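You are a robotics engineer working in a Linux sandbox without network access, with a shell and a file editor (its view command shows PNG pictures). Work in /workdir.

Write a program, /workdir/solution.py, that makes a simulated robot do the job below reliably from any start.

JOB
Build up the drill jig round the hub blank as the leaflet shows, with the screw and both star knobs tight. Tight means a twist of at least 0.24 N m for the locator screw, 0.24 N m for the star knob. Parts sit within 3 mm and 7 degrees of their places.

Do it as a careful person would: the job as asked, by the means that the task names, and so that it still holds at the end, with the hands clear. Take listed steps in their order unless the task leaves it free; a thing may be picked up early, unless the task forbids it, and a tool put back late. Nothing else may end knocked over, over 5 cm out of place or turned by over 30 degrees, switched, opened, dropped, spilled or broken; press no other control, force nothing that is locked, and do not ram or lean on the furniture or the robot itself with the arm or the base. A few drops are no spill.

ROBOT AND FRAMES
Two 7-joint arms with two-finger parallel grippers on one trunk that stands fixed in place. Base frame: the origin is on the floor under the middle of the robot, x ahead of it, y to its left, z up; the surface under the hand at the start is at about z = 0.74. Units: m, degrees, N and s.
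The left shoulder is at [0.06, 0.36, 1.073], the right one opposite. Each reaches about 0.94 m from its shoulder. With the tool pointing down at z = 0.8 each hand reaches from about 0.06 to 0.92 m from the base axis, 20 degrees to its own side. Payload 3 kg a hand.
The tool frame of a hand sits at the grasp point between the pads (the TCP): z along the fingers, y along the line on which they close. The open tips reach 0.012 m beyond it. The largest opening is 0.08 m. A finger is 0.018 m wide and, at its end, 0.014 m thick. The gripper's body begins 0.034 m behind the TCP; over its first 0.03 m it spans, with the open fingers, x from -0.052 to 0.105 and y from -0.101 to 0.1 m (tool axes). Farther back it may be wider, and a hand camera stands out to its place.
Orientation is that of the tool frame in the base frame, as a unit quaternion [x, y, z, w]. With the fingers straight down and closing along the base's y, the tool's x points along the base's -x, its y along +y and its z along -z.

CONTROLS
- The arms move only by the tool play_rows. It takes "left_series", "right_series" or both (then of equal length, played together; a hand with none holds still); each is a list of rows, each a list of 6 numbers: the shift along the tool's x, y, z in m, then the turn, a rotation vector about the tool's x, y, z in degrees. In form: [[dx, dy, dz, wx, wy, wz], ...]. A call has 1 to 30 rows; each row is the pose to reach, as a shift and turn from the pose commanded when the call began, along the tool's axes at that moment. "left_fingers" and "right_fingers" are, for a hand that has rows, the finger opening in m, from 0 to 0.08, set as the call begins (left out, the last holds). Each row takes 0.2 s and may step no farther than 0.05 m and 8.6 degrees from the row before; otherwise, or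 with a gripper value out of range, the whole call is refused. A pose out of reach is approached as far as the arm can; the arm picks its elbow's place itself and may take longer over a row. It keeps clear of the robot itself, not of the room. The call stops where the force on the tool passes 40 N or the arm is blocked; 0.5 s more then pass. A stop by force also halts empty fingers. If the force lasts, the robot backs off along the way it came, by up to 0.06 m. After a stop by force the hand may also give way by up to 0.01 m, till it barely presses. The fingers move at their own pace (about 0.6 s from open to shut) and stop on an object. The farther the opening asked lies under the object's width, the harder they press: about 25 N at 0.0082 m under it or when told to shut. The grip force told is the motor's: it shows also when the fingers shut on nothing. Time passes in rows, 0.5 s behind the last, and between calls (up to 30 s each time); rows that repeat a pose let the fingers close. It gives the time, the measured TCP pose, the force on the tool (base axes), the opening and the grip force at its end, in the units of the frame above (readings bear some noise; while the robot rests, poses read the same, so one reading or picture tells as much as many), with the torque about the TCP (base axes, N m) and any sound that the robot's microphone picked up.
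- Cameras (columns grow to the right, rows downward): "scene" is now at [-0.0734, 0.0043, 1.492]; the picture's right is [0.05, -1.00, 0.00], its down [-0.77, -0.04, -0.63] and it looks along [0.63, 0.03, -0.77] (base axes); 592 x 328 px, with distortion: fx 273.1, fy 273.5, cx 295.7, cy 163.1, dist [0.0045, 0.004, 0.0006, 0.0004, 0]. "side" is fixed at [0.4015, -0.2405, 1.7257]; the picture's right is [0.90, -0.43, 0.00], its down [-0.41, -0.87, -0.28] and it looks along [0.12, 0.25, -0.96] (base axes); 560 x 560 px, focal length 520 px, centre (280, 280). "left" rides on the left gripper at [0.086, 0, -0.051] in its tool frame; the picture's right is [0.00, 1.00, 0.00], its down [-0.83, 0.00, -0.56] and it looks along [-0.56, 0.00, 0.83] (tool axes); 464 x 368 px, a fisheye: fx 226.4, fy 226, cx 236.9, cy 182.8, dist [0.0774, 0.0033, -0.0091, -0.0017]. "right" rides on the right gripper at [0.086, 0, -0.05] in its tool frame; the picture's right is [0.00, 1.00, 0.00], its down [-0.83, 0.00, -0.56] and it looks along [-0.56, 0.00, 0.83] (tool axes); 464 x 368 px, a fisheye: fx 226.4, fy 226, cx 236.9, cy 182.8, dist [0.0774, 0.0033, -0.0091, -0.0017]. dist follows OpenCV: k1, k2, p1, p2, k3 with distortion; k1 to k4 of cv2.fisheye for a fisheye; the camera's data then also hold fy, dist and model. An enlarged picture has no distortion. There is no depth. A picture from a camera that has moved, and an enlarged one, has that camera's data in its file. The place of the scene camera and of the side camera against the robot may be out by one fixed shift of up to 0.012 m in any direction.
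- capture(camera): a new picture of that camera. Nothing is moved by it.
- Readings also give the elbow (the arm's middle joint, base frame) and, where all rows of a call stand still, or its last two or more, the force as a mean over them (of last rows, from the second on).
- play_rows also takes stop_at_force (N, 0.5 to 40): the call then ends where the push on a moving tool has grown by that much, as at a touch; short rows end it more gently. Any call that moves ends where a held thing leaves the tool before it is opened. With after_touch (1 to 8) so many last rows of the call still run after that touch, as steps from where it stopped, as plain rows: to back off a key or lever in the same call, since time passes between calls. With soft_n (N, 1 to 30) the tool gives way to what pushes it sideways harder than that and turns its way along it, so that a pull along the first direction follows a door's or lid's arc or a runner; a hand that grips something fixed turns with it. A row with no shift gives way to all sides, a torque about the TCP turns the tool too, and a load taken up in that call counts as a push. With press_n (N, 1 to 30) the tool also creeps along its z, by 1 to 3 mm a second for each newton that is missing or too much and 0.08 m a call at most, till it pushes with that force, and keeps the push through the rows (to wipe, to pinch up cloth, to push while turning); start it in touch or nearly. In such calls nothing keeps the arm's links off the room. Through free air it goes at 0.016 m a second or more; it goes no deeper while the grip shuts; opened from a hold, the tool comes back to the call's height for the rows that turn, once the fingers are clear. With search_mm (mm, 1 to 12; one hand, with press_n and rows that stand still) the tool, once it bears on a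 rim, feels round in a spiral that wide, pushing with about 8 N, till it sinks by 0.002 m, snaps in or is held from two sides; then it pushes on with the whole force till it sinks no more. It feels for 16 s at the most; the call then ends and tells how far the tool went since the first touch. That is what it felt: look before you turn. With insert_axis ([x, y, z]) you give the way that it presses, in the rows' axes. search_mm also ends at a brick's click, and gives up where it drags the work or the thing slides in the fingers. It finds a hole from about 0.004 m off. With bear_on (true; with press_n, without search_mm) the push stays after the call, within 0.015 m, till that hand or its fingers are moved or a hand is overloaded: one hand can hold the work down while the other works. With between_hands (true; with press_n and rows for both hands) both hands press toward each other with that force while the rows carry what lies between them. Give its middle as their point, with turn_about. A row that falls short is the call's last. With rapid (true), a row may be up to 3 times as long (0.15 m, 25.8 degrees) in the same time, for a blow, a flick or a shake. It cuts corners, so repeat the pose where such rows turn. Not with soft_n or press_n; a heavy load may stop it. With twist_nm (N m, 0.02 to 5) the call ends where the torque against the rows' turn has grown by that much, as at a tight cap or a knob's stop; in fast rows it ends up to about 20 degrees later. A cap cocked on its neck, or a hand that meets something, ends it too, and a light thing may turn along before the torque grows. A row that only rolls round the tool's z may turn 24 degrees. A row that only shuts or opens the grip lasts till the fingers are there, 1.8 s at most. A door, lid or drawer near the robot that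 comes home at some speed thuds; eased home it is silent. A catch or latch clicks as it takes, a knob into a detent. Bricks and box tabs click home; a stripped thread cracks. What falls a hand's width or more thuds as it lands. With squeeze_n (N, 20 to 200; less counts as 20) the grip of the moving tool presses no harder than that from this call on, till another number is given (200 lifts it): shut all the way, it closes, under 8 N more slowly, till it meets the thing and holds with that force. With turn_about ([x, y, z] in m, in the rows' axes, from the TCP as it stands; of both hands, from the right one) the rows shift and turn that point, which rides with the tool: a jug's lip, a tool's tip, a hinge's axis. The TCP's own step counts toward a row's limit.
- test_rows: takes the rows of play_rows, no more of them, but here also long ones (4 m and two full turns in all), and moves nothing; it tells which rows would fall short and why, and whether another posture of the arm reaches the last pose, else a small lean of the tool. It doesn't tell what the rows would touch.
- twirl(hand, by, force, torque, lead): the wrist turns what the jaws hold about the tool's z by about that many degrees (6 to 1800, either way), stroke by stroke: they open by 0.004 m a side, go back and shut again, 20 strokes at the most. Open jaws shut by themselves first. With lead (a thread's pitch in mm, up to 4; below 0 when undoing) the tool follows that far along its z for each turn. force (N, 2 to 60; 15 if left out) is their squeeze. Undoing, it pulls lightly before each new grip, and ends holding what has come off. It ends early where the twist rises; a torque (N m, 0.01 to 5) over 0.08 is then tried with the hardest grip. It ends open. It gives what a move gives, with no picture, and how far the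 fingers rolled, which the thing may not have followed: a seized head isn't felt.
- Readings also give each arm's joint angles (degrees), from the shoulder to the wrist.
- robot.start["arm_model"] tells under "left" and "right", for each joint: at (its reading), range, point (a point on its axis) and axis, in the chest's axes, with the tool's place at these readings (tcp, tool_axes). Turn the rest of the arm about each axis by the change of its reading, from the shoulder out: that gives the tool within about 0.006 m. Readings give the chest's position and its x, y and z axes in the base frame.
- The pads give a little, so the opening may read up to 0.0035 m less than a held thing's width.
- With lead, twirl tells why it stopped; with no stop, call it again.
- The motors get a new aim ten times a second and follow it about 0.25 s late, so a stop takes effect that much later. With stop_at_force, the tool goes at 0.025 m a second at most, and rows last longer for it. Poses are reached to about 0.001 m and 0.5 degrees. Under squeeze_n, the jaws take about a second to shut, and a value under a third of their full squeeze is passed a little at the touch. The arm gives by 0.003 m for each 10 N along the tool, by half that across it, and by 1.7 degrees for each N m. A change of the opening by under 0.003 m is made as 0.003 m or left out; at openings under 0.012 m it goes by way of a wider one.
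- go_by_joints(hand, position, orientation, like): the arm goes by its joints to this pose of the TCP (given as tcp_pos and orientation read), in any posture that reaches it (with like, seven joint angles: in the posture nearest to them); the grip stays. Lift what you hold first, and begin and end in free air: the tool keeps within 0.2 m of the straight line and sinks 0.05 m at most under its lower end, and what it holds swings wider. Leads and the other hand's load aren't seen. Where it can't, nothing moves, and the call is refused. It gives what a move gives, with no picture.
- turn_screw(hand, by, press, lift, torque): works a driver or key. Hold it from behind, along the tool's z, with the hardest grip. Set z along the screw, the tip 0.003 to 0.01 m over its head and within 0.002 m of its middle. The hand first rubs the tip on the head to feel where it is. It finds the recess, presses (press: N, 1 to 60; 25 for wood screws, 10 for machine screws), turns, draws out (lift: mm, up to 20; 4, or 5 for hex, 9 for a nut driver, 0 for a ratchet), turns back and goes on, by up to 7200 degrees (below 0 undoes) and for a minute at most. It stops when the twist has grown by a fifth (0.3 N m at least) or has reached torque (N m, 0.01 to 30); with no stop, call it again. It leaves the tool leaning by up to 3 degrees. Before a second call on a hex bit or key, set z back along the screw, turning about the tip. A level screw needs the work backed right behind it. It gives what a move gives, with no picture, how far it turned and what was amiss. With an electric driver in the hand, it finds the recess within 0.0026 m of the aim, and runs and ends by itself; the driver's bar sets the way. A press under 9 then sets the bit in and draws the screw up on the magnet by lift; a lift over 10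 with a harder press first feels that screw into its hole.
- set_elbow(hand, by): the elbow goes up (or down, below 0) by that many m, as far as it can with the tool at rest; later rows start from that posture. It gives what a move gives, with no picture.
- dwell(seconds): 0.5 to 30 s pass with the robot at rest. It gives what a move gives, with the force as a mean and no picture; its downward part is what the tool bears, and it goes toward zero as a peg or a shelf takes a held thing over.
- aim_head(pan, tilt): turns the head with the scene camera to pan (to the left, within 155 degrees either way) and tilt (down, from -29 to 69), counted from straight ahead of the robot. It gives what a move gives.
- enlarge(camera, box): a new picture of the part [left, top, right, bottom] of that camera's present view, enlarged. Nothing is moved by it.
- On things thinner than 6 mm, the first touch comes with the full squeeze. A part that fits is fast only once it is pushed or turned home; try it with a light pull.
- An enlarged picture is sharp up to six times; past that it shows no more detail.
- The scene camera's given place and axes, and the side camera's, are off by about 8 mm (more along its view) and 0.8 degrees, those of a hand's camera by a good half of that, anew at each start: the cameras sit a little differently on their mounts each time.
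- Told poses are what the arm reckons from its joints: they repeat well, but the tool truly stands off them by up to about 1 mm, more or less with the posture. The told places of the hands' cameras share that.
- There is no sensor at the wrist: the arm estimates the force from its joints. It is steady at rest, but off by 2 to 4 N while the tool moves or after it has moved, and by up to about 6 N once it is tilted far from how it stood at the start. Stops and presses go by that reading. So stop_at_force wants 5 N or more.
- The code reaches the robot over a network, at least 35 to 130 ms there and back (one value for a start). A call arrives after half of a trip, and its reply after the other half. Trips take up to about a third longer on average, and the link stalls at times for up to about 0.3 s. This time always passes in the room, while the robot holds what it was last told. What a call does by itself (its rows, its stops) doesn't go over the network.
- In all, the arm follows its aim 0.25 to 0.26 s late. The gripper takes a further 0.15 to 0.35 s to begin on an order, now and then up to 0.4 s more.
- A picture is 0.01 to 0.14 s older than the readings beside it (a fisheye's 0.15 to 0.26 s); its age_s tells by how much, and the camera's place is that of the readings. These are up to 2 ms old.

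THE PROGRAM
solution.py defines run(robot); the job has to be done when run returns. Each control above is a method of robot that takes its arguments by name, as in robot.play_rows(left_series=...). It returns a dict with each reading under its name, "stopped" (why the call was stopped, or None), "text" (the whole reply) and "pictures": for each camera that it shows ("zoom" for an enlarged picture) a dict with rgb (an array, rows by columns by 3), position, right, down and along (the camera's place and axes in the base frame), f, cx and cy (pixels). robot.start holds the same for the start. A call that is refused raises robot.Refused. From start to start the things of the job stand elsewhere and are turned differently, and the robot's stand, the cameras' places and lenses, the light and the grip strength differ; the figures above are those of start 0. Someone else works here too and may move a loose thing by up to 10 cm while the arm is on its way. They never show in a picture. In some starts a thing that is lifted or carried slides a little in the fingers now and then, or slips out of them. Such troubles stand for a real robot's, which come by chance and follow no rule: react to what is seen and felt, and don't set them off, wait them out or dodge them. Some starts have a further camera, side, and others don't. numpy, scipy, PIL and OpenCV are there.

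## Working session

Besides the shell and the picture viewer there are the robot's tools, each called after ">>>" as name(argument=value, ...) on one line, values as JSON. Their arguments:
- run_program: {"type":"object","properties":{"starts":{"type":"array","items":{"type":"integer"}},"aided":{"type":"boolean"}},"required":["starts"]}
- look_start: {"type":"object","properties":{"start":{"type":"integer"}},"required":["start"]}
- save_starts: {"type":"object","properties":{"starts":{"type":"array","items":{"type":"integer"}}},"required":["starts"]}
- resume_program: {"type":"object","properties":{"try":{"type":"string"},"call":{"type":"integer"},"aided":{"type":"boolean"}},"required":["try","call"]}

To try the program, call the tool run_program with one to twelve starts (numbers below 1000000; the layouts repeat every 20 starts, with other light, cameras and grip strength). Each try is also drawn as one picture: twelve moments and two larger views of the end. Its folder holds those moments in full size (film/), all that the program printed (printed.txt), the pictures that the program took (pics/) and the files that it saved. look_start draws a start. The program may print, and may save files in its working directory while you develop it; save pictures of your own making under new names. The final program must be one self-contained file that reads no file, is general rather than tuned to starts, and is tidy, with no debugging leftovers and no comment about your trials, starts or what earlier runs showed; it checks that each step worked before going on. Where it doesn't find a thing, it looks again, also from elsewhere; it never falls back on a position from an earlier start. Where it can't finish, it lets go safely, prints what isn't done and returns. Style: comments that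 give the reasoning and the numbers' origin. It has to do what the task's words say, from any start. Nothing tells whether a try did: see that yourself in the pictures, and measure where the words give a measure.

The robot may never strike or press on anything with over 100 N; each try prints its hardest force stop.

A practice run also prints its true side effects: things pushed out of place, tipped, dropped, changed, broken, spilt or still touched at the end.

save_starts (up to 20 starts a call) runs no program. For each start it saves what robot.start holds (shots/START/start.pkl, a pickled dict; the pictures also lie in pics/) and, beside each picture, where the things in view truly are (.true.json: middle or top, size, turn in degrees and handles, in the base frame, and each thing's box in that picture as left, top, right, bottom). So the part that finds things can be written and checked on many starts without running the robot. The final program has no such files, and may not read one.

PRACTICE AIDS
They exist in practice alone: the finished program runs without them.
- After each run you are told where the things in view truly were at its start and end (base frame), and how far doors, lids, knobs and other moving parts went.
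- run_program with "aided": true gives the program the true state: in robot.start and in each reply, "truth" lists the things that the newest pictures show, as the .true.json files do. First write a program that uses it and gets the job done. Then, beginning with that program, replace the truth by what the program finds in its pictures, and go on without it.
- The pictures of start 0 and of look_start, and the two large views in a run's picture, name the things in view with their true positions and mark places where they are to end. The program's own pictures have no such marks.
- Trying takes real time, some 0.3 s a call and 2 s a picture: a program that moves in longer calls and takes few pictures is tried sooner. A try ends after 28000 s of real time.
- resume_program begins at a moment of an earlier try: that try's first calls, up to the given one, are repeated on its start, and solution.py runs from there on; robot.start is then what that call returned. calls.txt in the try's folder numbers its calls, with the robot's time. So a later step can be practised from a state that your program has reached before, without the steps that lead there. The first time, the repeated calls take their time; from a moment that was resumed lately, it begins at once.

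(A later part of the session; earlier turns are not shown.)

```bash
cd /workdir; sed -n '/^def refine/,$p' src/30_vision.py; cat src/40_arm.py
```

```text
def refine(views, shape, pose, prior, reach=1.2 * MM):
    """Shifts the shape, and turns it about its grip point, until its edges lie on the pictures' edges."""
    drift, pivot = np.zeros(6), Pose(UP * shape.grip)
    for span in np.geomspace(reach, 0.35 * MM, 5):
        found = [edge_gaps(view, shape, pose, span) for view in views]
        points, ways, gaps, weights = (np.concatenate(column) for column in zip(*found))
        design = np.c_[ways, np.cross(points - pose.out(pivot.pos), ways)]
        step = robust_step(design, gaps, weights, prior, drift, span / 2)
        pose, drift = (pose @ pivot).nudged(step) @ pivot.inverse(), drift + step
    return pose


def locate(views, shape, pose, reach, prior, yaws=(0,), plane=np.eye(3)):
    """Finds a shape whose place is known to within `reach` in a plane; gives its pose and its match."""
    step = np.clip(reach / 6, 0.5 * MM, 4 * MM)
    poses = [pose.spun(yaw, shape.heart) for yaw in yaws]
    pose = search(views, shape, poses, grid(steps(reach, step), steps(reach, step), [0]) @ plane.T, step)
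    pose = refine(views, shape, pose, prior, max(step, 1.2 * MM))
    return pose, match(views, shape, pose)


def attitudes(shape):
    """The ways in which a fallen shape may be turned, with its axis in directions 15 degrees apart."""
    for tilt in range(0, shape.most_tilt + 1, 15):
        count = max(round(24 * np.sin(np.radians(tilt))), 1)
        for angle, roll in itertools.product(np.arange(count) * 360 / count, shape.rolls):
            yield turn(level(tilt, angle)) @ spin(roll)


def afloat(shape, pose, rises=0):
    """Whether the shape stays out of the bench top, to within the 4 mm by which a fitted height may err."""
    return pose.out(shape.skin)[:, 2].min() + rises > TABLE - 4 * MM


def tumble(views, shape, places, slack):
    """The ten likeliest poses of a shape that may be turned anyhow, with its heart near one of the places."""
    middle, around = places.mean(0), grid(*[(-1, 0, 1)] * 3)
    poses, shifts = [Pose(middle - axes @ shape.heart, axes) for axes in attitudes(shape)], places - middle
    scores = np.array([agreement(views, shape, pose, shifts, slack) * afloat(shape, pose, shifts[:, 2])
                       for pose in poses])
    best = scores.max(1)
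    axes = np.array([pose.axes.T if shape in (PLATE, KEY) else [pose.axis] for pose in poses])  # the rest are round
    for _ in range(10):
        which = best.argmax()
        best[length(axes - axes[which]).max(1) < 0.43] = -1  # within 25 degrees they would lead to the same fit
        pose = poses[which].moved(shifts[scores[which].argmax()])
        for scale in (1, 0.7, 0.5, 0.35):
            turned = [pose.turned(8 * scale * way, shape.heart) for way in around[length(around) <= 1]]
            pose = search(views, shape, turned, around * slack * scale, slack * scale)
        yield refine(views, shape, pose, deviations(3 * MM, 3 * MM, 6, 6))


def fit_mount(views, fits, jig):
    """The camera's offset on its mount, and the jig's pose, from the jig as fitted in each view alone."""
    marks = np.array([*BASE.holes, *(stud + UP * BASE.height for stud in BASE.studs)])
    seen = [view.project(fit.out(marks)) for view, fit in zip(views, fits)]
    prior = np.r_[[5 * MM] * 3, np.radians([0.5] * 3), deviations(0.02, 0.02, 0.4, 10)]

    def unpack(values):
        return Pose(np.zeros(3)).nudged(values[:6]), jig.nudged(values[6:])

    def errors(values):
        mount, pose = unpack(values)
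        gaps = []
        for view, pixels in zip(views, seen):
            view.pose = view.told @ mount
            gaps.append((view.project(pose.out(marks)) - pixels) * view.pixel_size(pose.pos))
        return np.r_[np.ravel(gaps) / (0.3 * MM), values / prior]

    best = least_squares(errors, np.zeros(12), x_scale=prior, loss="soft_l1").x
    return *unpack(best), np.sqrt(np.mean(errors(best)[:-12] ** 2)) * 0.3 * MM


def hand_boxes(opening):
    """The hand as boxes (low corner, high corner) in the tool frame: fingers first, then the rest."""
    half = opening / 2 / MM
    boxes = []
    for width, inner, outer, back, front in ((9, 0.5, 14, -7, 12), (10, 5, 20, -16, -7),
                                             (10.5, 6, 27, -34, -16)):
        boxes += [((-width, half + inner, back), (width, half + outer, front)),
                  ((-width, -half - outer, back), (width, -half - inner, front))]
    boxes += [((-23, -101, -100), (23, 101, -34)),  # body
              ((-52, -17, -100), (-23, 17, -48)),  # the small box on its back
              ((23, -17, -100), (106, 17, -48)),  # camera and its arm
              ((-48, -105, -300), (48, 105, -100))]  # wrist, with its handle and cable
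    return np.array(boxes) * MM


def lowest(tool, opening):
    """The height of the hand's lowest corner."""
    return tool.pos[2] + (hand_boxes(opening) * tool.axes[2]).min(1).sum(1).min()


# ---------------------------------------------------------------------------
# One arm with its gripper and camera
# ---------------------------------------------------------------------------

class Trouble(Exception):
    """A step did not work as planned."""


def hand_axes(yaw, lean=np.zeros(3)):
    """The tool's axes: pointing down, turned by `yaw`, then leant by a level rotation vector."""
    return turn(lean) @ spin(yaw) @ DOWN


class Arm:
    def __init__(self, robot, side):
        self.robot, self.side = robot, side
        self.sign = 1 if side == "left" else -1
        self.model = robot.start["arm_model"][side]
        self.shoulder = np.add(robot.start["chest position"], self.model["point"][0])
        self.parking = Pose([0.35, self.sign * 0.5, 1.05], DOWN)  # clear of the work and of the other arm
        self.read(robot.start)
        self.aim = self.pose  # rows count from the pose last commanded
        self.held = None  # a Thing, with its pose in the tool frame
        self.ajar = 0.08  # the opening with which the fingers came to that thing
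        self.trusted = True  # false once the thing, held like this, has failed to go in
        self.lens_picture = robot.start["pictures"][side]
        self.told_mount = self.pose.inverse() @ told_camera(self.lens_picture)
        self.mount = Pose(np.zeros(3))  # the true camera in the frame of the told one
        self.hue = None  # the bench top's, as this camera renders it

    def read(self, reply):
        self.pose = Pose(reply[self.side + "_tcp_pos"],
                         Rotation.from_quat(reply[self.side + "_orientation"]).as_matrix())
        self.opening = reply[self.side + "_width"]
        self.elbow = np.array(reply[self.side + "_elbow"])
        return reply

    def middle_yaw(self, pos):
        """The yaw at which the last joint (-209 to 119 degrees) is in the middle of its range."""
        return heading(pos - self.shoulder) - self.sign * 45

    def wrist(self, tool):
        """How far the hand is turned anticlockwise from there at this pose."""
        return self.coordinates(tool)[6] - self.middle_yaw(tool.pos)

    def spare_reach(self, tool):
        """How much farther the elbow could stretch at this pose.

        The wrist's centre lies 0.21 behind the TCP and 0.088 beside the tool's
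        axis, and gets at most 0.719 away from the shoulder.
        """
        shoulder = tool.into(self.shoulder) + [0, 0, 0.21]
        return 0.719 - np.hypot(length(shoulder[:2]) - 0.088, shoulder[2])

    def cramped(self, places):
        """How much too near the shoulder a place is: within 0.3 the elbow is fully bent and has to swing out."""
        return np.maximum(0.3 - length((places - self.shoulder)[..., :2]), 0)

    def within_reach(self, tool):
        """The pose, drawn towards the shoulder or away from it as far as it has to be."""
        lacking = max(20 * MM - self.spare_reach(tool), 0) - self.cramped(tool.pos)
        return tool.moved(lacking * unit((self.shoulder - tool.pos) * [1, 1, 0]))

    def lift_elbow(self):
        """Left to itself the elbow drifts sideways, until the arm meets the robot's head."""
        outwards = unit((self.pose.out([0, 0, -0.21]) - self.shoulder) * [1, 1, 0])
        if abs(np.cross(outwards, self.elbow - self.shoulder)[2]) > 0.1 and not self.cramped(self.pose.pos):
            self.read(self.robot.set_elbow(hand=self.side, by=0.3))

    @property
    def parked(self):
        return self.aim.matches(self.parking, 20 * MM, 10)

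    def coordinates(self, pose):
        """Place, lean and yaw. Going straight in these never winds the wrist through its stop."""
        lean = swing(-UP, pose.axis)
        middle = self.middle_yaw(pose.pos)
        yaw = heading((lean.T @ pose.axes @ DOWN)[:, 0])
        return np.r_[pose.pos, turn_vector(lean), middle + wrap(yaw - middle)]

    def rows(self, poses):
        return [[*self.aim.into(pose.pos).tolist(), *turn_vector(self.aim.axes.T @ pose.axes).tolist()]
                for pose in poses]

    def play(self, poses, fingers=None, **options):
        options[self.side + "_series"] = self.rows(poses)
        if fingers is not None:
            options[self.side + "_fingers"] = float(np.clip(fingers, 0, 0.08))
        reply = self.read(self.robot.play_rows(**options))
        # The robot does not tell its commanded pose, and stops and feeling moves change it. So the
        # reckoned one is drawn towards the measured one: gently while the gap is no more than the
        # joints' sticking (under 1 mm and half a degree), else all the way.
        shift = self.pose.pos - poses[-1].pos
        twist = turn_vector(self.pose.axes @ poses[-1].axes.T)
        self.aim = poses[-1].nudged(np.r_[shift * (1 if length(shift) > MM else 0.35),
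                                          np.radians(twist) * (1 if length(twist) > 0.6 else 0.35)])
        return reply

    def work(self, control, **options):
        """Runs one of the robot's own routines, which leaves the hand where it ends."""
        reply = self.read(control(hand=self.side, **options))
        self.aim = self.pose
        return reply

    def path(self, start, goal, stride):
        """Rows from start to goal that speed up and slow down over two rows each."""
        first, change = self.coordinates(start), self.coordinates(goal) - self.coordinates(start)
        upright = max(length(first[3:6]), length(first[3:6] + change[3:6])) < 1
        if upright and length(change[:3]) < MM:
            turning = abs(change[6]) / 20  # a pure roll may take 24 degrees a row, any other turn 8.6
        else:
            turning = (length(change[3:6]) + abs(change[6])) / 8.2
        need = max(length(change[:3]) / stride, turning)
        paces = np.ones(max(1, int(np.ceil(need))))
        if length(change[:3]) > 20 * MM and stride > 10 * MM:
            paces = np.r_[0.4, paces[1:], 0.45, 0.15]
        places = first + np.cumsum(paces / paces.sum())[:, None] * change
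        return [Pose(place[:3], hand_axes(place[6], place[3:6])) for place in places]

    def go(self, *goals, stride=0.048, rest=0, fingers=None, **options):
        """Moves through the goals, each a pose or a list of rows; gives why it was stopped, or None."""
        poses = []
        for goal in goals:
            start = poses[-1] if poses else self.aim
            if isinstance(goal, list):
                poses += goal
            elif goal is goals[-1] and not poses or not start.matches(goal):
                poses += self.path(start, goal, stride)
        poses += poses[-1:] * rest
        while poses:
            # A call takes 30 rows, and a rotation vector is unique below half a turn only.
            near = [length(turn_vector(self.aim.axes.T @ pose.axes)) < 150 for pose in poses[:30]]
            count = (near + [False]).index(False)
            stopped = self.play(poses[:count], fingers, **options)["stopped"]
            if stopped or not self.pose.matches(poses[count - 1], 8 * MM, 4):
                return stopped or "the pose is out of reach"
            poses, fingers = poses[count:], None
        return None

    def move(self, *goals, **options):
        """A move through free air."""
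        stopped = self.go(*goals, **options)
        if stopped:
            raise Trouble(f"the {self.side} arm was stopped: {stopped}")

    def gap_to(self, goal):
        return length(self.pose.pos - goal.pos)

    def settle(self, goal):
        """A short move, repeated until the joints' sticking has left less than 0.4 mm sideways."""
        for _ in range(3):
            self.move(goal, stride=2 * MM, rest=1)
            if length((self.pose.pos - goal.pos)[:2]) < 0.4 * MM:
                return

    def search(self):
        """Has the robot feel round for the hole that the held thing has just missed."""
        self.play([self.aim] * 2, press_n=10, search_mm=3)
        self.aim = self.pose

    def set_fingers(self, opening):
        self.play([self.aim], fingers=opening)

    def seize(self, part, grip):
        """Shuts the fingers on a part that stands between them."""
        hold = self.pose.inverse() @ part.pose
        hold.pos[1] = grip.tool.inverse().pos[1]  # the pads centre it
        self.set_fingers(0)
        self.held, self.ajar, self.trusted = Thing(part.shape, hold), grip.opening, True
        if not -3.5 * MM < self.opening - grip.width < 2 * MM:  # the pads give by up to 3.5 mm
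            self.let_go()
            raise Trouble(f"the fingers did not close on the {part.shape.name}")

    def holds(self):
        return self.opening > 2 * MM

    def check_hold(self):
        if not self.holds():
            raise Trouble(f"the {self.held.shape.name} has slipped out of the fingers")

    def let_go(self):
        self.set_fingers(self.ajar)
        self.held = None

    def tool_for(self, pose):
        """The tool's pose that brings the held thing to this one."""
        return pose @ self.held.pose.inverse()

    def see_held(self):
        """Measures the held thing again, as it may have slid down or turned between the pads."""
        self.check_hold()
        shape, hold = self.held
        views = [self.look(self.pose.out(self.held.middle), max(2 * shape.radius, shape.height) + 40 * MM)]
        fits = []
        # One view cannot tell a shift along its ray, so a freer fit has to match clearly better.
        for slide, sway, handicap in ((0, 0, 0), (7 * MM, 0, 0.05), (7 * MM, 24, 0.2)):
            poses = [self.pose @ Pose(np.zeros(3), turn([0, pitch, 0])) @ hold for pitch in steps(sway, 3)]
            pose = search(views, shape, poses, -(steps(slide, 0.5 * MM) + 0.8 * slide)[:, None] * UP, 0.6 * MM)
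            pose = refine(views, shape, pose, deviations(0.5 * MM, 0.5 * MM + slide / 7, shape.sway + sway / 12, 2))
            fits.append((match(views, shape, pose) - handicap, pose))
        pose = self.pose.inverse() @ max(fits, key=lambda fit: fit[0])[1]
        if shape is KEY:  # it keeps the lean that it had in its block, which only its tip shows well
            poses = [self.pose @ Pose(np.zeros(3), turn([0, pitch, 0])) @ pose for pitch in steps(6, 0.25)]
            pose = search(views, TIP, poses, steps(1.5 * MM, 0.25 * MM)[:, None] * self.pose.axes[:, 1], 0.4 * MM)
            if match(views, TIP, pose, 0.4 * MM) > 0.62:  # else it stands before something black
                self.held.pose = self.pose.inverse() @ pose
        elif pose.axis @ hold.axis > np.cos(np.radians(1.5)):  # too small a tilt to be told on a short part
            self.held.pose = Pose(pose.pos, swing(pose.axis, hold.axis) @ pose.axes)
        else:
            self.held.pose = pose

    def look(self, point, span):
        """An enlarged picture, `span` wide at the point."""
        lens = Lens(self.lens_picture, self.pose @ self.told_mount @ self.mount)
        half = np.clip(span / 2 / lens.pixel_size(point), 36, 180)  # 36: it is sharp up to six times
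        centre = np.clip(lens.project(np.array(point)), half, lens.size - half)
        return self.enlarge(np.r_[centre - half, centre + half].round().astype(int).tolist())

    def overview(self):
        """A wide picture of the bench below the hand."""
        view = self.enlarge([100, 0, 374, 274])  # the rest of the fisheye's picture shows the hand and the room
        self.hue = view.hue = bench_hue(view.rgb)
        return view

    def enlarge(self, box):
        picture = self.robot.enlarge(camera=self.side, box=box)["pictures"]["zoom"]
        return View(picture, self.side, self.mount, self.pose, self.opening, self.hue)
```

```bash
cd /workdir; cat src/50_bench.py
```

```text
# ---------------------------------------------------------------------------
# What is where on the bench
# ---------------------------------------------------------------------------

TRAY = 15 * MM  # the height of the wooden tray beside the jig
SIGHTED = 0.3  # the least likeness of a part in the wide views of a survey
# Ranges of warmth, greenness and lightness against the bench top (see View.colours).
PAINTS = {
    "bench": ((-0.1, -0.06, -1.2), (0.06, 0.06, 0.6)),
    "steel": ((0.09, -0.06, -0.25), (0.36, 0.07, 9)),
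    "black": ((0.04, -0.1, -9), (0.36, 0.04, -0.2)),
    "blue": ((-9, -0.1, -9), (-0.18, 0.1, 9)),
    "brass": ((0.5, 0.15, -9), (9, 9, 9)),
    "red": ((0.5, -9, -9), (9, -0.18, 9)),
    "yellow": ((0.8, 0.3, -9), (9, 9, 9)),
    "green": ((-9, 0.12, -9), (0.5, 9, 9)),
    "wood": ((0.45, -0.1, -9), (1.4, 0.22, 9)),
}


def painted(colours, paint):
    low, high = PAINTS[paint]
    return ((colours > low) & (colours < high)).all(-1)


def blobs(views, paint, height, smallest, largest):
    """Places, at this height, of the patches of a paint whose width lies between the bounds."""
    places = []
    for view in views:
        mask = cv2.morphologyEx(painted(view.colours, paint).astype(np.uint8), cv2.MORPH_OPEN, np.ones((3, 3)))
        _, _, stats, centres = cv2.connectedComponentsWithStats(mask)
        for stat, place in zip(stats[1:], view.on_level(centres[1:], height)):
            width = np.sqrt(stat[cv2.CC_STAT_AREA] * 4 / np.pi) * view.pixel_size(place)
            if smallest < width < largest and all(length(place - other) > smallest / 2 for other in places):
                places.append(place)
    return places


def paint_share(views, paint, points, own=None):
    """The share of the points that have this paint; up to half of them may be hidden without loss."""
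    hits = [painted(sample(view.colours, view.project(points)), paint)[view.shows(points, own)] for view in views]
    return np.concatenate(hits).sum() / max(sum(map(len, hits)), len(points) * len(views) / 2)


class Thing:
    """A shape at the place where it was last seen or put."""

    def __init__(self, shape, pose):
        self.shape, self.pose = shape, pose

    def __iter__(self):
        return iter((self.shape, self.pose))

    @property
    def middle(self):
        return self.pose.out(UP * self.shape.height / 2)

    @property
    def upright(self):
        return self.pose.tilt < 1

    def skin(self):
        return self.pose.out(self.shape.skin)

    def top(self):
        """The uppermost point of its skin in each 4 mm cell of the bench."""
        skin = self.skin()
        skin = skin[np.argsort(-skin[:, 2])]
        return skin[np.unique(np.round(skin[:, :2] / (4 * MM)), axis=0, return_index=True)[1]]

    def covers(self, points):
        """Which points lie in or under it."""
        return self.shape.hides(self.pose.into(points), self.pose.into(self.middle + UP))

    def clashes(self, other):
        """Whether a fifth of it lies in or under the other, which is right only for a part upright in a bore."""
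        return (self.shape is other.shape or not self.upright) and other.covers(self.skin()).mean() > 0.2

    def gap_to(self, point):
        """How far the point is from it, seen from above."""
        return length((self.skin() - point)[:, :2]).min()


def in_stretch(places, base):
    """Whether places belong to this job's stretch of the bench, not to a neighbour's."""
    offsets = (places - base)[..., :2]
    return ((offsets > (-0.35, -0.48)) & (offsets < (0.27, 0.4))).all(-1)


def nearest_views(views, points):
    """Up to four views of the points, all by one arm: the two arms disagree by up to 3 mm."""
    views = sorted((view for view in views if view.shows(points).all()), key=lambda view: view.pixel_size(points[0]))
    return max(([view for view in views[:5] if view.side == side][:4] for side in ("left", "right")), key=len)


def likeness(views, part):
    """How well a part matches the views, in its edges and in the paint of its top: shiny sides mirror the bench."""
    colour = min(paint_share(views, part.shape.paint, part.top(), part.shape) / 0.6, 1)
    return match(views, *part, 0.7 * MM) * colour * afloat(*part)


def still_there(views, part):
    seeing = nearest_views(views, part.middle[None])
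    if not seeing:
        return False
    pose = locate(seeing, *part, 4 * MM, deviations(2 * MM, 2 * MM, 0.01, 2))[0]
    return likeness(seeing, Thing(part.shape, pose)) > SIGHTED


def sightings(views, shape, wanted):
    """Where the shape seems to stand upright, as (likeness, Thing)."""
    for floor, ground in ((TABLE, "bench"), (TABLE + 5 * MM, "wood")):  # in the tray's holes, or on card
        for place in blobs(views, shape.paint, floor + shape.heart[2], 0.8 * shape.radius, 4.5 * shape.radius):
            pose = Pose(place - shape.heart)
            seeing = nearest_views(views, pose.out([UP * shape.height / 2, UP * shape.height]))
            # The leaflet's drawings look like parts, but they have no such floor round them.
            around = pose.out(ring(shape.radius + 8 * MM, 0)[0])
            if seeing and wanted(pose.pos) and paint_share(seeing, ground, around) > 0.15:
                pose = locate(seeing, shape, pose, 12 * MM, deviations(5 * MM, 2 * MM, 0.01, 10), shape.search_yaws)[0]
                yield likeness(seeing, Thing(shape, pose)), Thing(shape, pose)


def identify(views, missing, known, inside):
    """Finds those of the missing shapes that stand upright: the best sightings that no other thing explains."""
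    def vacant(place):
        return inside(place) and all(thing.gap_to(place) > 6 * MM for thing in [*known, *found])

    found, missing = [], list(missing)
    for small in (False, True):  # large things go first, since their bores and knobs look like small parts
        options = [option for shape in dict.fromkeys(missing) if shape.small == small
                   for option in sightings(views, shape, vacant)]
        for score, thing in sorted(options, key=lambda option: -option[0]):
            if score > SIGHTED and thing.shape in missing and vacant(thing.pose.pos):
                found.append(thing)
                missing.remove(thing.shape)
    return found


def likely_places(views, shape, bench, known):
    """Where a fallen thing's heart may be: close over the known things, where many views show its paint."""
    places = np.stack([bench.area.points(TABLE + height) for height in np.arange(4, 120, 4) * MM])
    votes = looks = 0
    for view in views:
        pixels = view.project(places)
        votes = votes + sample(painted(view.colours, shape.paint).astype(np.float32), pixels)[..., 0]
        looks = looks + view.inside(pixels)
    cells, relief = shape.radius / bench.area.cell, bench.relief(known)
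    share = ndimage.gaussian_filter(votes / np.maximum(looks, 2), (0, cells / 2.5, cells / 2.5))
    ceiling = ndimage.maximum_filter(relief * bench.own, int(2 * cells)) + max(shape.heart[2] + 6 * MM, shape.radius)
    share *= bench.own & (relief - 6 * MM < places[..., 2]) & (places[..., 2] < ceiling)
    # By itself a thing makes a peak in the share; on something of its own paint it makes none.
    places = places[(share > 0.6) | (share > 0.3) & (share > 0.85 * ndimage.maximum_filter(share, int(cells) + 2))]
    for thing in known:
        if thing.shape.small:
            places = places[~thing.covers(places - 8 * MM * UP)]
    return places


def guesses(views, shape, bench, known, hint):
    """Poses of a thing that may lie anyhow: good matches from the hint outwards, then the best of the rest."""
    places, doubtful = likely_places(views, shape, bench, known), []
    while len(places):
        nearest = places[length((places - hint)[:, :2]).argmin()]
        near = length((places - nearest)[:, :2]) < 30 * MM + shape.radius
        clump, places = places[near][::max(int(shape.radius / (12 * MM)), 1)], places[~near]
        seeing = nearest_views(views, clump.mean(0, keepdims=True))
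        if len(seeing) > 1:
            parts = (Thing(shape, pose) for pose in tumble(seeing, shape, clump, max(shape.radius / 16, 2 * MM)))
            score, part = max(((likeness(seeing, part) * bench.credit(part, known), part) for part in parts),
                              key=lambda fit: fit[0])
            if score > 0.5:
                yield part
            elif score > 0.2:
                doubtful.append((score, part))
    yield from (part for _, part in sorted(doubtful, key=lambda fit: -fit[0]))


def reconcile(views, shape, pose, tilt):
    """Refines a pose while each camera may stand up to 2 mm beside its told place; as (likeness, Thing)."""
    for slack in (1.2 * MM, 0.8 * MM, 0.6 * MM):
        shifts = [steps(2 * MM, 0.25 * MM)[:, None] * view.pose.axes[:, 0] for view in views]
        moved = [view.moved(-way[agreement([view], shape, pose, way, slack).argmax()])
                 for view, way in zip(views, shifts)]
        pose = refine(moved, shape, pose, deviations(2 * MM, 2 * MM, tilt, 4), slack)
    return likeness(moved, Thing(shape, pose)), Thing(shape, pose)


def close_fit(views, guess, floor):
    """How a guessed thing really lies, from close views of it, as (likeness, Thing)."""
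    shape, poses = guess.shape, [guess.pose]
    step = 2 * MM if shape.small else 4 * MM
    around = grid(*[steps(8 * MM, step)] * 3)
    for view in views:  # each by itself, since they disagree a little
        across = grid(*[steps(8 * MM, step / 2)] * 2, [0]) @ view.pose.axes.T
        poses += itertools.islice(tumble([view], shape, guess.pose.out(shape.heart) + across, step / 2), 3)
    poses = [search(views, shape, [pose], around, 2 * MM) for pose in poses]
    score, part = max((reconcile(views, shape, pose, 6) for pose in poses), key=lambda fit: fit[0])
    if part.pose.tilt < 15:  # a small tilt is more often the fit's error than a fact
        upright = reconcile(views, shape, part.pose.turned(turn_vector(swing(part.pose.axis, UP)), shape.heart), 0.01)
        part = upright[1] if upright[0] > score - 0.08 else part
    part.pose = part.pose.raised(max(floor - part.skin()[:, 2].min(), 0))
    return score, part


class Bench:
    """A map of the bare bench top, and of the room that the things left unnamed may take up."""

    def __init__(self, views, middle, things):
        def share(test):
            return sum(test(colours) & seen for colours, seen in maps) / np.maximum(sum(seen for _, seen in maps), 1)

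        self.area = area = Area(middle - [0.45, 0.55, 0], middle + [0.3, 0.5, 0], 4 * MM)
        maps = [view.from_above(view.colours, area, TABLE) for view in views]
        # Taller things hide the bench beside them in most views, so a third of the votes is enough.
        bare = share(lambda colours: painted(colours, "bench")) > 0.3
        beside = np.broadcast_to(bare.mean(0) < 0.1, area.shape)  # beyond the bench's side edge
        floor = ~np.maximum.accumulate(bare.mean(1, keepdims=True) > 0.4)  # before its front edge
        wood = ndimage.binary_opening(share(lambda colours: painted(colours, "wood")) > 0.5, np.ones((3, 3))) & ~beside
        if beside.any():  # the next bench is known by the colour that it has just beyond the seam
            strip = beside & (ndimage.distance_transform_edt(beside) * area.cell < 60 * MM)
            tint = np.median(np.vstack([colours[seen & strip] for colours, seen in maps]), 0)
            bare |= beside & (share(lambda colours: (abs(colours - tint) < (0.15, 0.06, 0.5)).all(-1)) > 0.3)
        named = self.footprints(thing for thing in things if thing.shape is not KEY) & ~wood
        taken = ndimage.binary_opening(~(bare | floor | named), np.ones((4, 4)))
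        # The tallest block is 40 mm high. What reaches farther than 60 mm from the bare bench
        # belongs to a neighbour's job, or is a leaflet that leans back by 21 degrees or more.
        remote = ndimage.distance_transform_edt(taken) * area.cell > 60 * MM
        heights = np.where(beside | remote & ~wood, 0.15, np.where(wood, TRAY, 41 * MM)) * taken
        labels = ndimage.label(ndimage.binary_opening(taken & ~wood & ~beside, np.ones((3, 3))))[0]
        leaflets = np.isin(labels, labels[remote]) & (labels > 0)
        ramps = np.cumsum(leaflets, 0) * area.cell / np.tan(np.radians(21))
        heights[leaflets] = np.minimum(ramps[leaflets], 0.27)
        self.own = in_stretch(area.points(TABLE), middle) & ~floor & ~leaflets & ~(taken & beside)
        self.bare = ~taken & ~floor & ~beside
        self.heights, self.tops = heights, area.points(TABLE + heights)[heights > 0]

    def bears(self, place):
        return self.own[self.area.cells(place)]

    def relief(self, things):
        """The level of what is uppermost in each cell."""
        levels = TABLE + self.heights
        for skin in (thing.skin() for thing in things):
            np.maximum.at(levels, self.area.cells(skin), skin[:, 2])
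        return levels

    def footprints(self, things):
        covered = np.zeros(self.area.shape, bool)
        for thing in things:
            covered[self.area.cells(thing.skin())] = True
        return ndimage.binary_dilation(covered, np.ones((5, 5)))

    def credit(self, part, known):
        """What a part's likeness is worth: nothing inside a known thing, and more where the bench was bare."""
        if any(map(part.clashes, known)):
            return 0
        return 1 + 0.7 * (self.bare & ~self.footprints(known))[self.area.cells(part.skin())].mean() ** 3

    def free_spots(self, things, wanted):
        """Among the wanted places, those with the most bare bench round them."""
        room = ndimage.distance_transform_edt(self.bare & ~self.footprints(things))[::5, ::5]
        places = self.area.points(TABLE)[::5, ::5]
        room = np.minimum(room * wanted(places) * self.area.cell, 0.1)
        places = places[room >= 0.8 * room.max()]
        return places[::-(-len(places) // 10)]  # ten at most

    def rule_out(self, place):
        self.bare &= length((self.area.points(TABLE) - place)[..., :2]) > 30 * MM
```

```bash
cd /workdir; sed -n 1,360p src/60_job.py
```

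```text
# ---------------------------------------------------------------------------
# The leaflet's steps, and the ways to take hold of a part
# ---------------------------------------------------------------------------

TRAVEL = TABLE + 0.245  # at this TCP height the hand's body passes over the 0.27 high leaflet
PAD = grid([-9, 9], [0], [-7, 12]) * MM  # the corners of a finger's pad in the tool frame
DOUBTFUL, CERTAIN = 0.4, 0.52  # likenesses of a part in close views
TIGHT = 0.45  # N m: the 0.24 asked for, plus the 0.2 by which the wrist's torque reading may be off


class Step(Thing):
    """A part in its seat, which is given in the frame of the jig's base or of the key's block.

    `host` is the step whose part guides it in, `entry` how far over its seat it first meets
    that part, and `thread` how far over its seat it has to be turned from, by `lead` mm a turn.
    """

    def __init__(self, shape, place=(0, 0), height=0, host=None, entry=0, thread=0, lead=0):
        self.shape, self.seat, self.host = shape, Pose([*place[:2], height * MM]), host
        self.entry, self.thread, self.lead = entry * MM, thread * MM, lead
        self.ground, self.frame = host.ground if host else self, None
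        self.yaws, self.handicaps = shape.seat_yaws, 0

    @property
    def pose(self):
        return self.ground.frame @ self.seat

    @pose.setter
    def pose(self, seen):
        self.ground.frame = Pose(seen.pos, spin(seen.yaw)) @ self.seat.inverse()

    def has_caught(self, part):
        """Whether a part stands on this step's thread."""
        offset = part.pose.pos - self.pose.pos
        in_line = part.shape is self.shape and part.upright and length(offset[:2]) < 10 * MM
        return self.lead and in_line and -5 * MM < offset[2] < self.thread + 2 * MM


def leaflet_steps():
    """The steps in the leaflet's order; the heights (mm) were measured by touch."""
    base, middle = Step(BASE), (0, 0)
    locator = Step(LOCATOR, middle, 17, base, entry=3)
    plate = Step(PLATE, middle, 62, base, entry=24.4)
    return [base, locator,
            Step(SCREW, middle, 8.7, locator, entry=35.3, thread=6.3, lead=1.25),
            *(Step(BUTTON, hole, 11, base, entry=9) for hole in BASE.holes),
            Step(HUB, middle, 29.5, base, entry=14.5),
            *(Step(SLEEVE, stud, 20, base, entry=66.4) for stud in BASE.studs),
            plate,
            *(Step(KNOB, stud, 74, plate, entry=12.4, thread=11, lead=1.5) for stud in BASE.studs),
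            *(Step(LARGE_BUSH, hole, 62, plate, entry=12) for hole in PLATE.large_holes),
            *(Step(SMALL_BUSH, hole, 62, plate, entry=12) for hole in PLATE.small_holes)]


class Grip(NamedTuple):
    """A way to take a part."""
    tool: Pose  # in the part's frame
    width: float  # of the part between the pads
    opening: float  # of the fingers on their way to it
    handicap: float  # in the units of Job.cost


def grasps(shape, pitch=0):
    """The usual grips, from the part's top. Pitched, the hand stays higher by what its tips' corners dip."""
    angle = np.radians(pitch)
    place = UP * (shape.grip + (12 * np.cos(angle) + 9 * abs(np.sin(angle)) - 12) * MM)
    return [Grip(Pose(place, hand_axes(yaw) @ turn([0, pitch, 0])), shape.width, shape.opening, abs(pitch) / 10)
            for yaw in shape.grip_yaws]


def pinch(shape, tool):
    """The grip on what lies between the pads at this pose, or None if it would not be firm."""
    local = tool.into(shape.skin)
    beyond = (abs(local[:, ::2] - PAD.mean(0)[::2]) - np.ptp(PAD, axis=0)[::2] / 2).max(1)
    near = local[beyond < 1.5 * MM, 1]  # by so much the part may lie otherwise than seen
    if not len(near):
        return None
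    touches = [local[(beyond < 0) & (abs(local[:, 1] - side) < 0.5 * MM)] for side in (near.min(), near.max())]
    contact = min(np.ptp(touch, axis=0).max() if len(touch) else 0 for touch in touches)
    tool, width = tool.moved(tool.axes[:, 1] * (near.min() + near.max()) / 2), np.ptp(near)
    if contact < 2.5 * MM or width > 0.068 or clearance(tool, width, shape.skin) < 0.3 * MM:
        return None
    return Grip(tool, width, width + 10 * MM, max(8 - contact / MM, 0) / 3)


def pinches(part):
    """The grips on a fallen part's side or ends, with the closing line within 33 degrees of level."""
    shape, up = part.shape, part.pose.axes[2]
    closings = [way for way in (*(level(1, yaw) for yaw in shape.pinch_yaws(up)), UP, -UP) if abs(way @ up) < 0.55]
    for closing, pitch in itertools.product(closings, Shape.pitches):
        ahead = unit(closing * (closing @ up) - up)
        axes = np.column_stack([np.cross(closing, ahead), closing, ahead]) @ turn([0, pitch, 0])
        # On a thin part the hand stays back, by 9 mm at most, so that its tips clear the bench.
        for spot, back in itertools.product(shape.pinch_spots, np.arange(0, 10, 3) * MM):
            tool = Pose(spot - back * axes[:, 2], axes)
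            grip = not by_top(tool) and pinch(shape, tool)
            if grip:
                slant = abs(pitch) / 10 + 4 * abs(closing @ up)
                yield grip._replace(handicap=grip.handicap + slant + back / 0.004 + length(spot - shape.heart) / 0.04)


def by_top(hold):
    """Whether a part is held from its top, so that the hand can stand it upright."""
    return hold.tilt > 148


def ready(hold):
    """Whether a part is held straight from its top, as fitting it needs."""
    return hold.tilt > 174


def passable(shape, hold):
    """Whether the other hand can take a part by its top, with its tips 3 mm short of these pads."""
    top_is_free = hold.tilt < 96 and hold.axis[0] < 0.1 and abs(hold.axis[1]) < 0.1  # of the body and the camera
    return top_is_free and hold.into(PAD)[:, 2].max() < shape.grip - 15 * MM


def clearance(tool, opening, points):
    """The least gap between the points and the hand on its way along its axis to this pose."""
    local = tool.into(points)
    local = local[(local[:, 2] < 11.5 * MM) & (length(local[:, :2]) < 0.13), None]
    low, high = hand_boxes(opening).transpose(1, 0, 2)
    gaps = np.maximum(low - local, local - high)
    gaps[..., 2] = local[..., 2] - high[:, 2]
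    return gaps.max(2).min(initial=1.0)


def blind(tool, points):
    """Whether points stand between the TCP and the hand's camera, 86 mm beside and 51 mm behind it."""
    x, y, z = tool.into(points).T
    return ((abs(y) < 10 * MM) & (0 < x) & (x < 86 * MM) & (z < 5 * MM - 0.6 * x)).any()


def backed_off(tool, distance):
    """Back along the tool's axis, but straight up where it leans only to right a held part."""
    return tool.moved(distance * (UP if tool.tilt > 174 else -tool.axis))


def overhead(tool, height=TRAVEL):
    """The pose at travelling height from which the hand comes straight to this one."""
    return backed_off(tool, max(height - tool.pos[2], 0) / max(-tool.axis[2], 0.5))


# ---------------------------------------------------------------------------
# The job
# ---------------------------------------------------------------------------

class Job:
    def __init__(self, robot):
        self.robot = robot
        self.arms = [Arm(robot, "left"), Arm(robot, "right")]
        self.steps = leaflet_steps()
        self.base, self.done = self.steps[0], self.steps[:1]  # the base is there from the start
        self.rack = Step(KEY, host=Step(BLOCK), entry=32.5)
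        self.rack.yaws, self.rack.handicaps = (0, 180), (0, 1000)  # if the hand can, the key goes back as it stood
        self.bench = None
        self.loose = []  # the key and the parts that are not yet built in
        self.lost = None  # a part that has to be sought, where it was last known to be
        self.surveys = 0
        self.headroom = 0  # how much higher than the map asks things are carried
        self.bumps = []  # poses of the tool at which something went wrong
        self.tasks = [("find the jig's base", self.find_jig), ("find the parts", self.find_parts),
                      ("make room round the jig", self.make_room)]
        for step in self.steps[1:]:
            self.tasks.append((f"fit the {step.shape.name}", self.fit, step))
            if step.shape is SCREW:
                self.tasks += [("tighten the locator screw", self.tighten, step), ("put the key back", self.return_key)]

    @property
    def floor(self):
        """The bench top's height as measured."""
        return self.base.pose.pos[2]

    def missing(self):
        """The shapes of the things that are neither built in nor known to lie on the bench."""
        shapes = [KEY] + [step.shape for step in self.steps if step not in self.done]
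        for part in self.loose:
            shapes.remove(part.shape)
        return shapes

    def next_step(self, shape):
        """The step that needs a thing of this shape next; the key is needed at the base."""
        return next((step for step in self.steps[len(self.done):] if step.shape is shape), self.base)

    # -- Moving about -------------------------------------------------------

    def other(self, arm):
        return self.arms[arm is self.arms[0]]

    def park(self, arm):
        if not arm.parked:
            arm.move(overhead(arm.aim), arm.parking)
            arm.lift_elbow()

    def travel(self, arm, goal, fingers=None):
        """Up, across and down to the goal, with the other arm out of the way."""
        self.park(self.other(arm))
        arm.move(overhead(arm.aim), overhead(goal), goal, rest=1, fingers=fingers)
        arm.lift_elbow()

    def passing_height(self, arm, tool):
        """The least height at which the hand and its load pass everything at this place by 12 mm."""
        load = Thing(arm.held.shape, tool @ arm.held.pose)
        skin, points = load.skin(), self.obstacles(self.done + self.loose, tool.pos)
        span = length((skin - load.middle)[:, :2]).max() + 16 * MM
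        below = points[length((points - load.middle)[:, :2]) < span, 2].max(initial=TABLE + 5 * MM)
        tool = tool.raised(max(below - skin[:, 2].min(), TABLE - lowest(tool, arm.opening)) + 12 * MM)
        while tool.pos[2] < TRAVEL and clearance(tool, arm.opening, points) < 12 * MM:
            tool = tool.raised(8 * MM)
        return min(tool.pos[2] + self.headroom, max(tool.pos[2], TRAVEL))

    def carry(self, arm, goal):
        """Travels slowly and as low as things allow: what slips out from high up may bounce off the bench."""
        self.park(self.other(arm))
        start = arm.aim.at_height(max(arm.aim.pos[2], self.passing_height(arm, arm.aim)))
        tools = [start, *arm.path(start, goal, 20 * MM)]
        heights = np.array([self.passing_height(arm, tool) for tool in tools])
        heights[-1] = max(heights[-1], goal.pos[2])
        rows = np.arange(len(tools))
        heights = (heights - 25 * MM * abs(rows[:, None] - rows)).max(1)  # it climbs 25 mm a row at most
        tools = [tool.at_height(height) for tool, height in zip(tools, heights)]
        stopped = arm.go(tools[0], tools[1:], goal, stride=20 * MM, rest=1)
        if stopped:
            self.headroom += 40 * MM * arm.holds()  # unless the load is gone, it has met something unmapped
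            raise Trouble(f"the {arm.side} arm was stopped: {stopped}")
        arm.lift_elbow()

    def obstacles(self, things, place):
        points = np.vstack([self.bench.tops, *(thing.skin() for thing in things)])
        return points[length((points - place)[:, :2]) < 0.22]

    def cost(self, arm, tool, opening, points):
        """How awkward a pose is; one unit counts like a millimetre less room for the hand."""
        wrist = abs(arm.wrist(tool))
        spare = min(arm.spare_reach(tool), arm.spare_reach(overhead(tool)))
        if wrist > 150 or spare < 10 * MM or tool.tilt < 130 or lowest(tool, opening) < self.floor + MM:
            return np.inf
        tight = max(10 - clearance(tool, opening, points) / MM, 0)
        if tight > 10 and clearance(backed_off(tool, 70 * MM), opening, points) < 0:
            return np.inf  # up to there the hand moves fast, and not by feel
        bumps = sum(tool.matches(bump, 30 * MM, 35) for bump in self.bumps)
        reach = max(3 - spare / 0.03, 0) + max(arm.cramped(tool.pos), arm.cramped(overhead(tool).pos)) / 0.015
        return tight + max(tight - 6, 0) + wrist / 60 + reach + 15 * bumps

    # -- Looking round ------------------------------------------------------

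    def find_jig(self):
        """Finds the base by its green recess, then calibrates both hand cameras on it."""
        arm = self.arms[0]
        for lookout in ((0.55, 0.03), (0.55, -0.12), (0.55, 0.2), (0.68, 0.03), (0.45, 0.03)):
            self.travel(arm, Pose([*lookout, 1.05], DOWN))
            views = [arm.overview()]
            fits = [locate(views, BASE, Pose([*place[:2], TABLE]), 9 * MM, deviations(5 * MM, 8 * MM, 0.3, 4),
                           steps(90, 4) + half_turn)
                    for place in blobs(views, "green", TABLE + 18 * MM, 10 * MM, 35 * MM) for half_turn in (0, 180)]
            pose, fit = max(fits, key=lambda option: option[1], default=(None, 0))
            if fit > 0.45:
                self.base.pose = pose
                if all(self.calibrate(each) for each in self.arms[::-1]):
                    return
        raise Trouble("the jig's base was not found")

    def calibrate(self, arm):
        """Views the base from six sides, which tells how the camera really sits on the hand."""
        base, views, fits = self.base.pose, [], []
        for yaw, back, height, lean in ((20, 0.04, 0.15, 0), (-60, 0.04, 0.15, 0), (-150, 0.04, 0.15, 0),
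                                        (-90, 0, 0.17, -20), (-90, 0.02, 0.17, 22), (-30, 0, 0.22, 0)):
            axes = hand_axes(arm.sign * yaw)
            goal = arm.within_reach(Pose(base.pos + UP * height - back * axes[:, 0], axes @ turn([0, lean, 0])))
            if views:
                arm.move(goal, rest=1)
            else:
                self.travel(arm, goal)
            views.append(arm.look(base.pos + UP * 0.03, 0.22))
            fits.append(locate(views[-1:], BASE, base, 20 * MM, deviations(10 * MM, 8 * MM, 0.5, 3))[0])
        mount, base, error = fit_mount(views, fits, base)
        if error < 0.7 * MM:
            arm.mount, self.base.pose = mount, base
        return error < 0.7 * MM

    def survey(self):
        """Pictures the whole bench, each time from other places."""
        middle = self.base.pose.pos + level(0.03, 137 * self.surveys) * (self.surveys > 0)
        self.surveys += 1
        views = []
        for arm in sorted(self.arms, key=lambda arm: abs(arm.aim.pos[1])):
            near, far = (0.02, 0.21) if arm.sign > 0 else (-0.14, -0.33)
            for ahead, left in ((0.05, near), (0.05, far), (-0.09, far), (-0.09, near), (-0.23, near), (-0.23, far)):
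                self.travel(arm, arm.within_reach(overhead(Pose(middle + [ahead, left, 0], DOWN))), fingers=0.08)
                views.append(arm.overview())
                views[-1].blockers = self.done[1:]
        return views

    def find_parts(self):
        base = self.base.pose.pos
        for _ in range(3):
            views = self.survey()
            self.loose += identify(views, self.missing(), self.done + self.loose, lambda place: in_stretch(place, base))
            if not self.missing():
                break
        self.bench = Bench(views, base, self.done + self.loose)

    def examine(self, guess):
        """Views a guessed part from four sides; gives (likeness, Thing) for what is really there."""
        shape, heart = guess.shape, guess.pose.out(guess.shape.heart)
        arm, views = min(self.arms, key=lambda arm: length(arm.shoulder - heart)), []
        at_back = heart[0] > self.base.pose.pos[0] + 0.12  # there the fingers too have to pass over the leaflets
        for yaw in (50, 0, -55, -110):
            axes = hand_axes(arm.sign * yaw)
            lookout = Pose(heart + 0.06 * axes[:, 0], axes).at_height(TRAVEL + 50 * MM * at_back)
            self.travel(arm, arm.within_reach(lookout), fingers=0.08)
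            views.append(arm.look(heart, 2 * length(shape.skin - shape.heart).max() + 40 * MM))
            views[-1].blockers = self.done + self.loose
        return close_fit(views, guess, self.floor)

    def seek(self, views, lost):
        """Examines the places where the survey suggests a lost part; gives it, or None."""
        shape, known = lost.shape, self.done + self.loose
        seat = self.next_step(shape)
        in_seat = [Thing(*seat)] if seat.shape is shape and seat.gap_to(lost.middle) < 40 * MM else []
        fallen = guesses(views, shape, self.bench, known, lost.middle)
        hints = itertools.chain(identify(views, [shape], known, self.bench.bears), in_seat, fallen)
        best, found = DOUBTFUL, None
        for guess in itertools.islice((guess for guess in hints if self.bench.credit(guess, known)), 7):
            fit, part = self.examine(guess)
            score = fit * self.bench.credit(part, known)
            if score > best:
                best, found = score, part
                if fit > CERTAIN:
                    break
        return found

    def find_lost(self):
        """Surveys the bench anew, for the lost part and for whatever else is no longer where it was."""
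        views, shape = self.survey(), self.lost.shape
        self.loose = [part for part in self.loose if still_there(views, part)]
        while shape in self.missing() and (part := self.seek(views, self.lost)):
            self.loose.append(part)
        others = [other for other in self.missing() if other is not shape]
        self.loose += identify(views, others, self.done + self.loose, self.bench.bears)
        if not any(part.shape is shape for part in self.loose):
            raise Trouble(f"the {shape.name} is not found")
        self.lost = None

    def see_host(self, views, host, reach):
        """Brings the jig's or the block's pose up to date from the part that the next one goes into."""
        # Tightening can turn the base on the bench; the round locator shows nothing of that.
        yaws = (0,) if host.shape is LOCATOR else steps(1.5 * reach / MM, 1.5)
        pose, fit = locate(views, host.shape, host.pose, reach, deviations(3 * MM, 2 * MM, 0.2, 1), yaws)
        if fit > 0.45:
            host.pose = pose
        return fit > 0.45

    def find_again(self, arm, ground):
        """Seeks the base or the block from higher up, as far round as someone may have pushed it."""
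        arm.move(overhead(arm.aim), rest=1)
        pose, fit = locate([arm.look(ground.middle, 0.4)], ground.shape, ground.pose, 0.11,
                           deviations(5 * MM, MM, 0.01, 5), steps(45, 5))
        if fit > 0.35:
            ground.pose = pose
```

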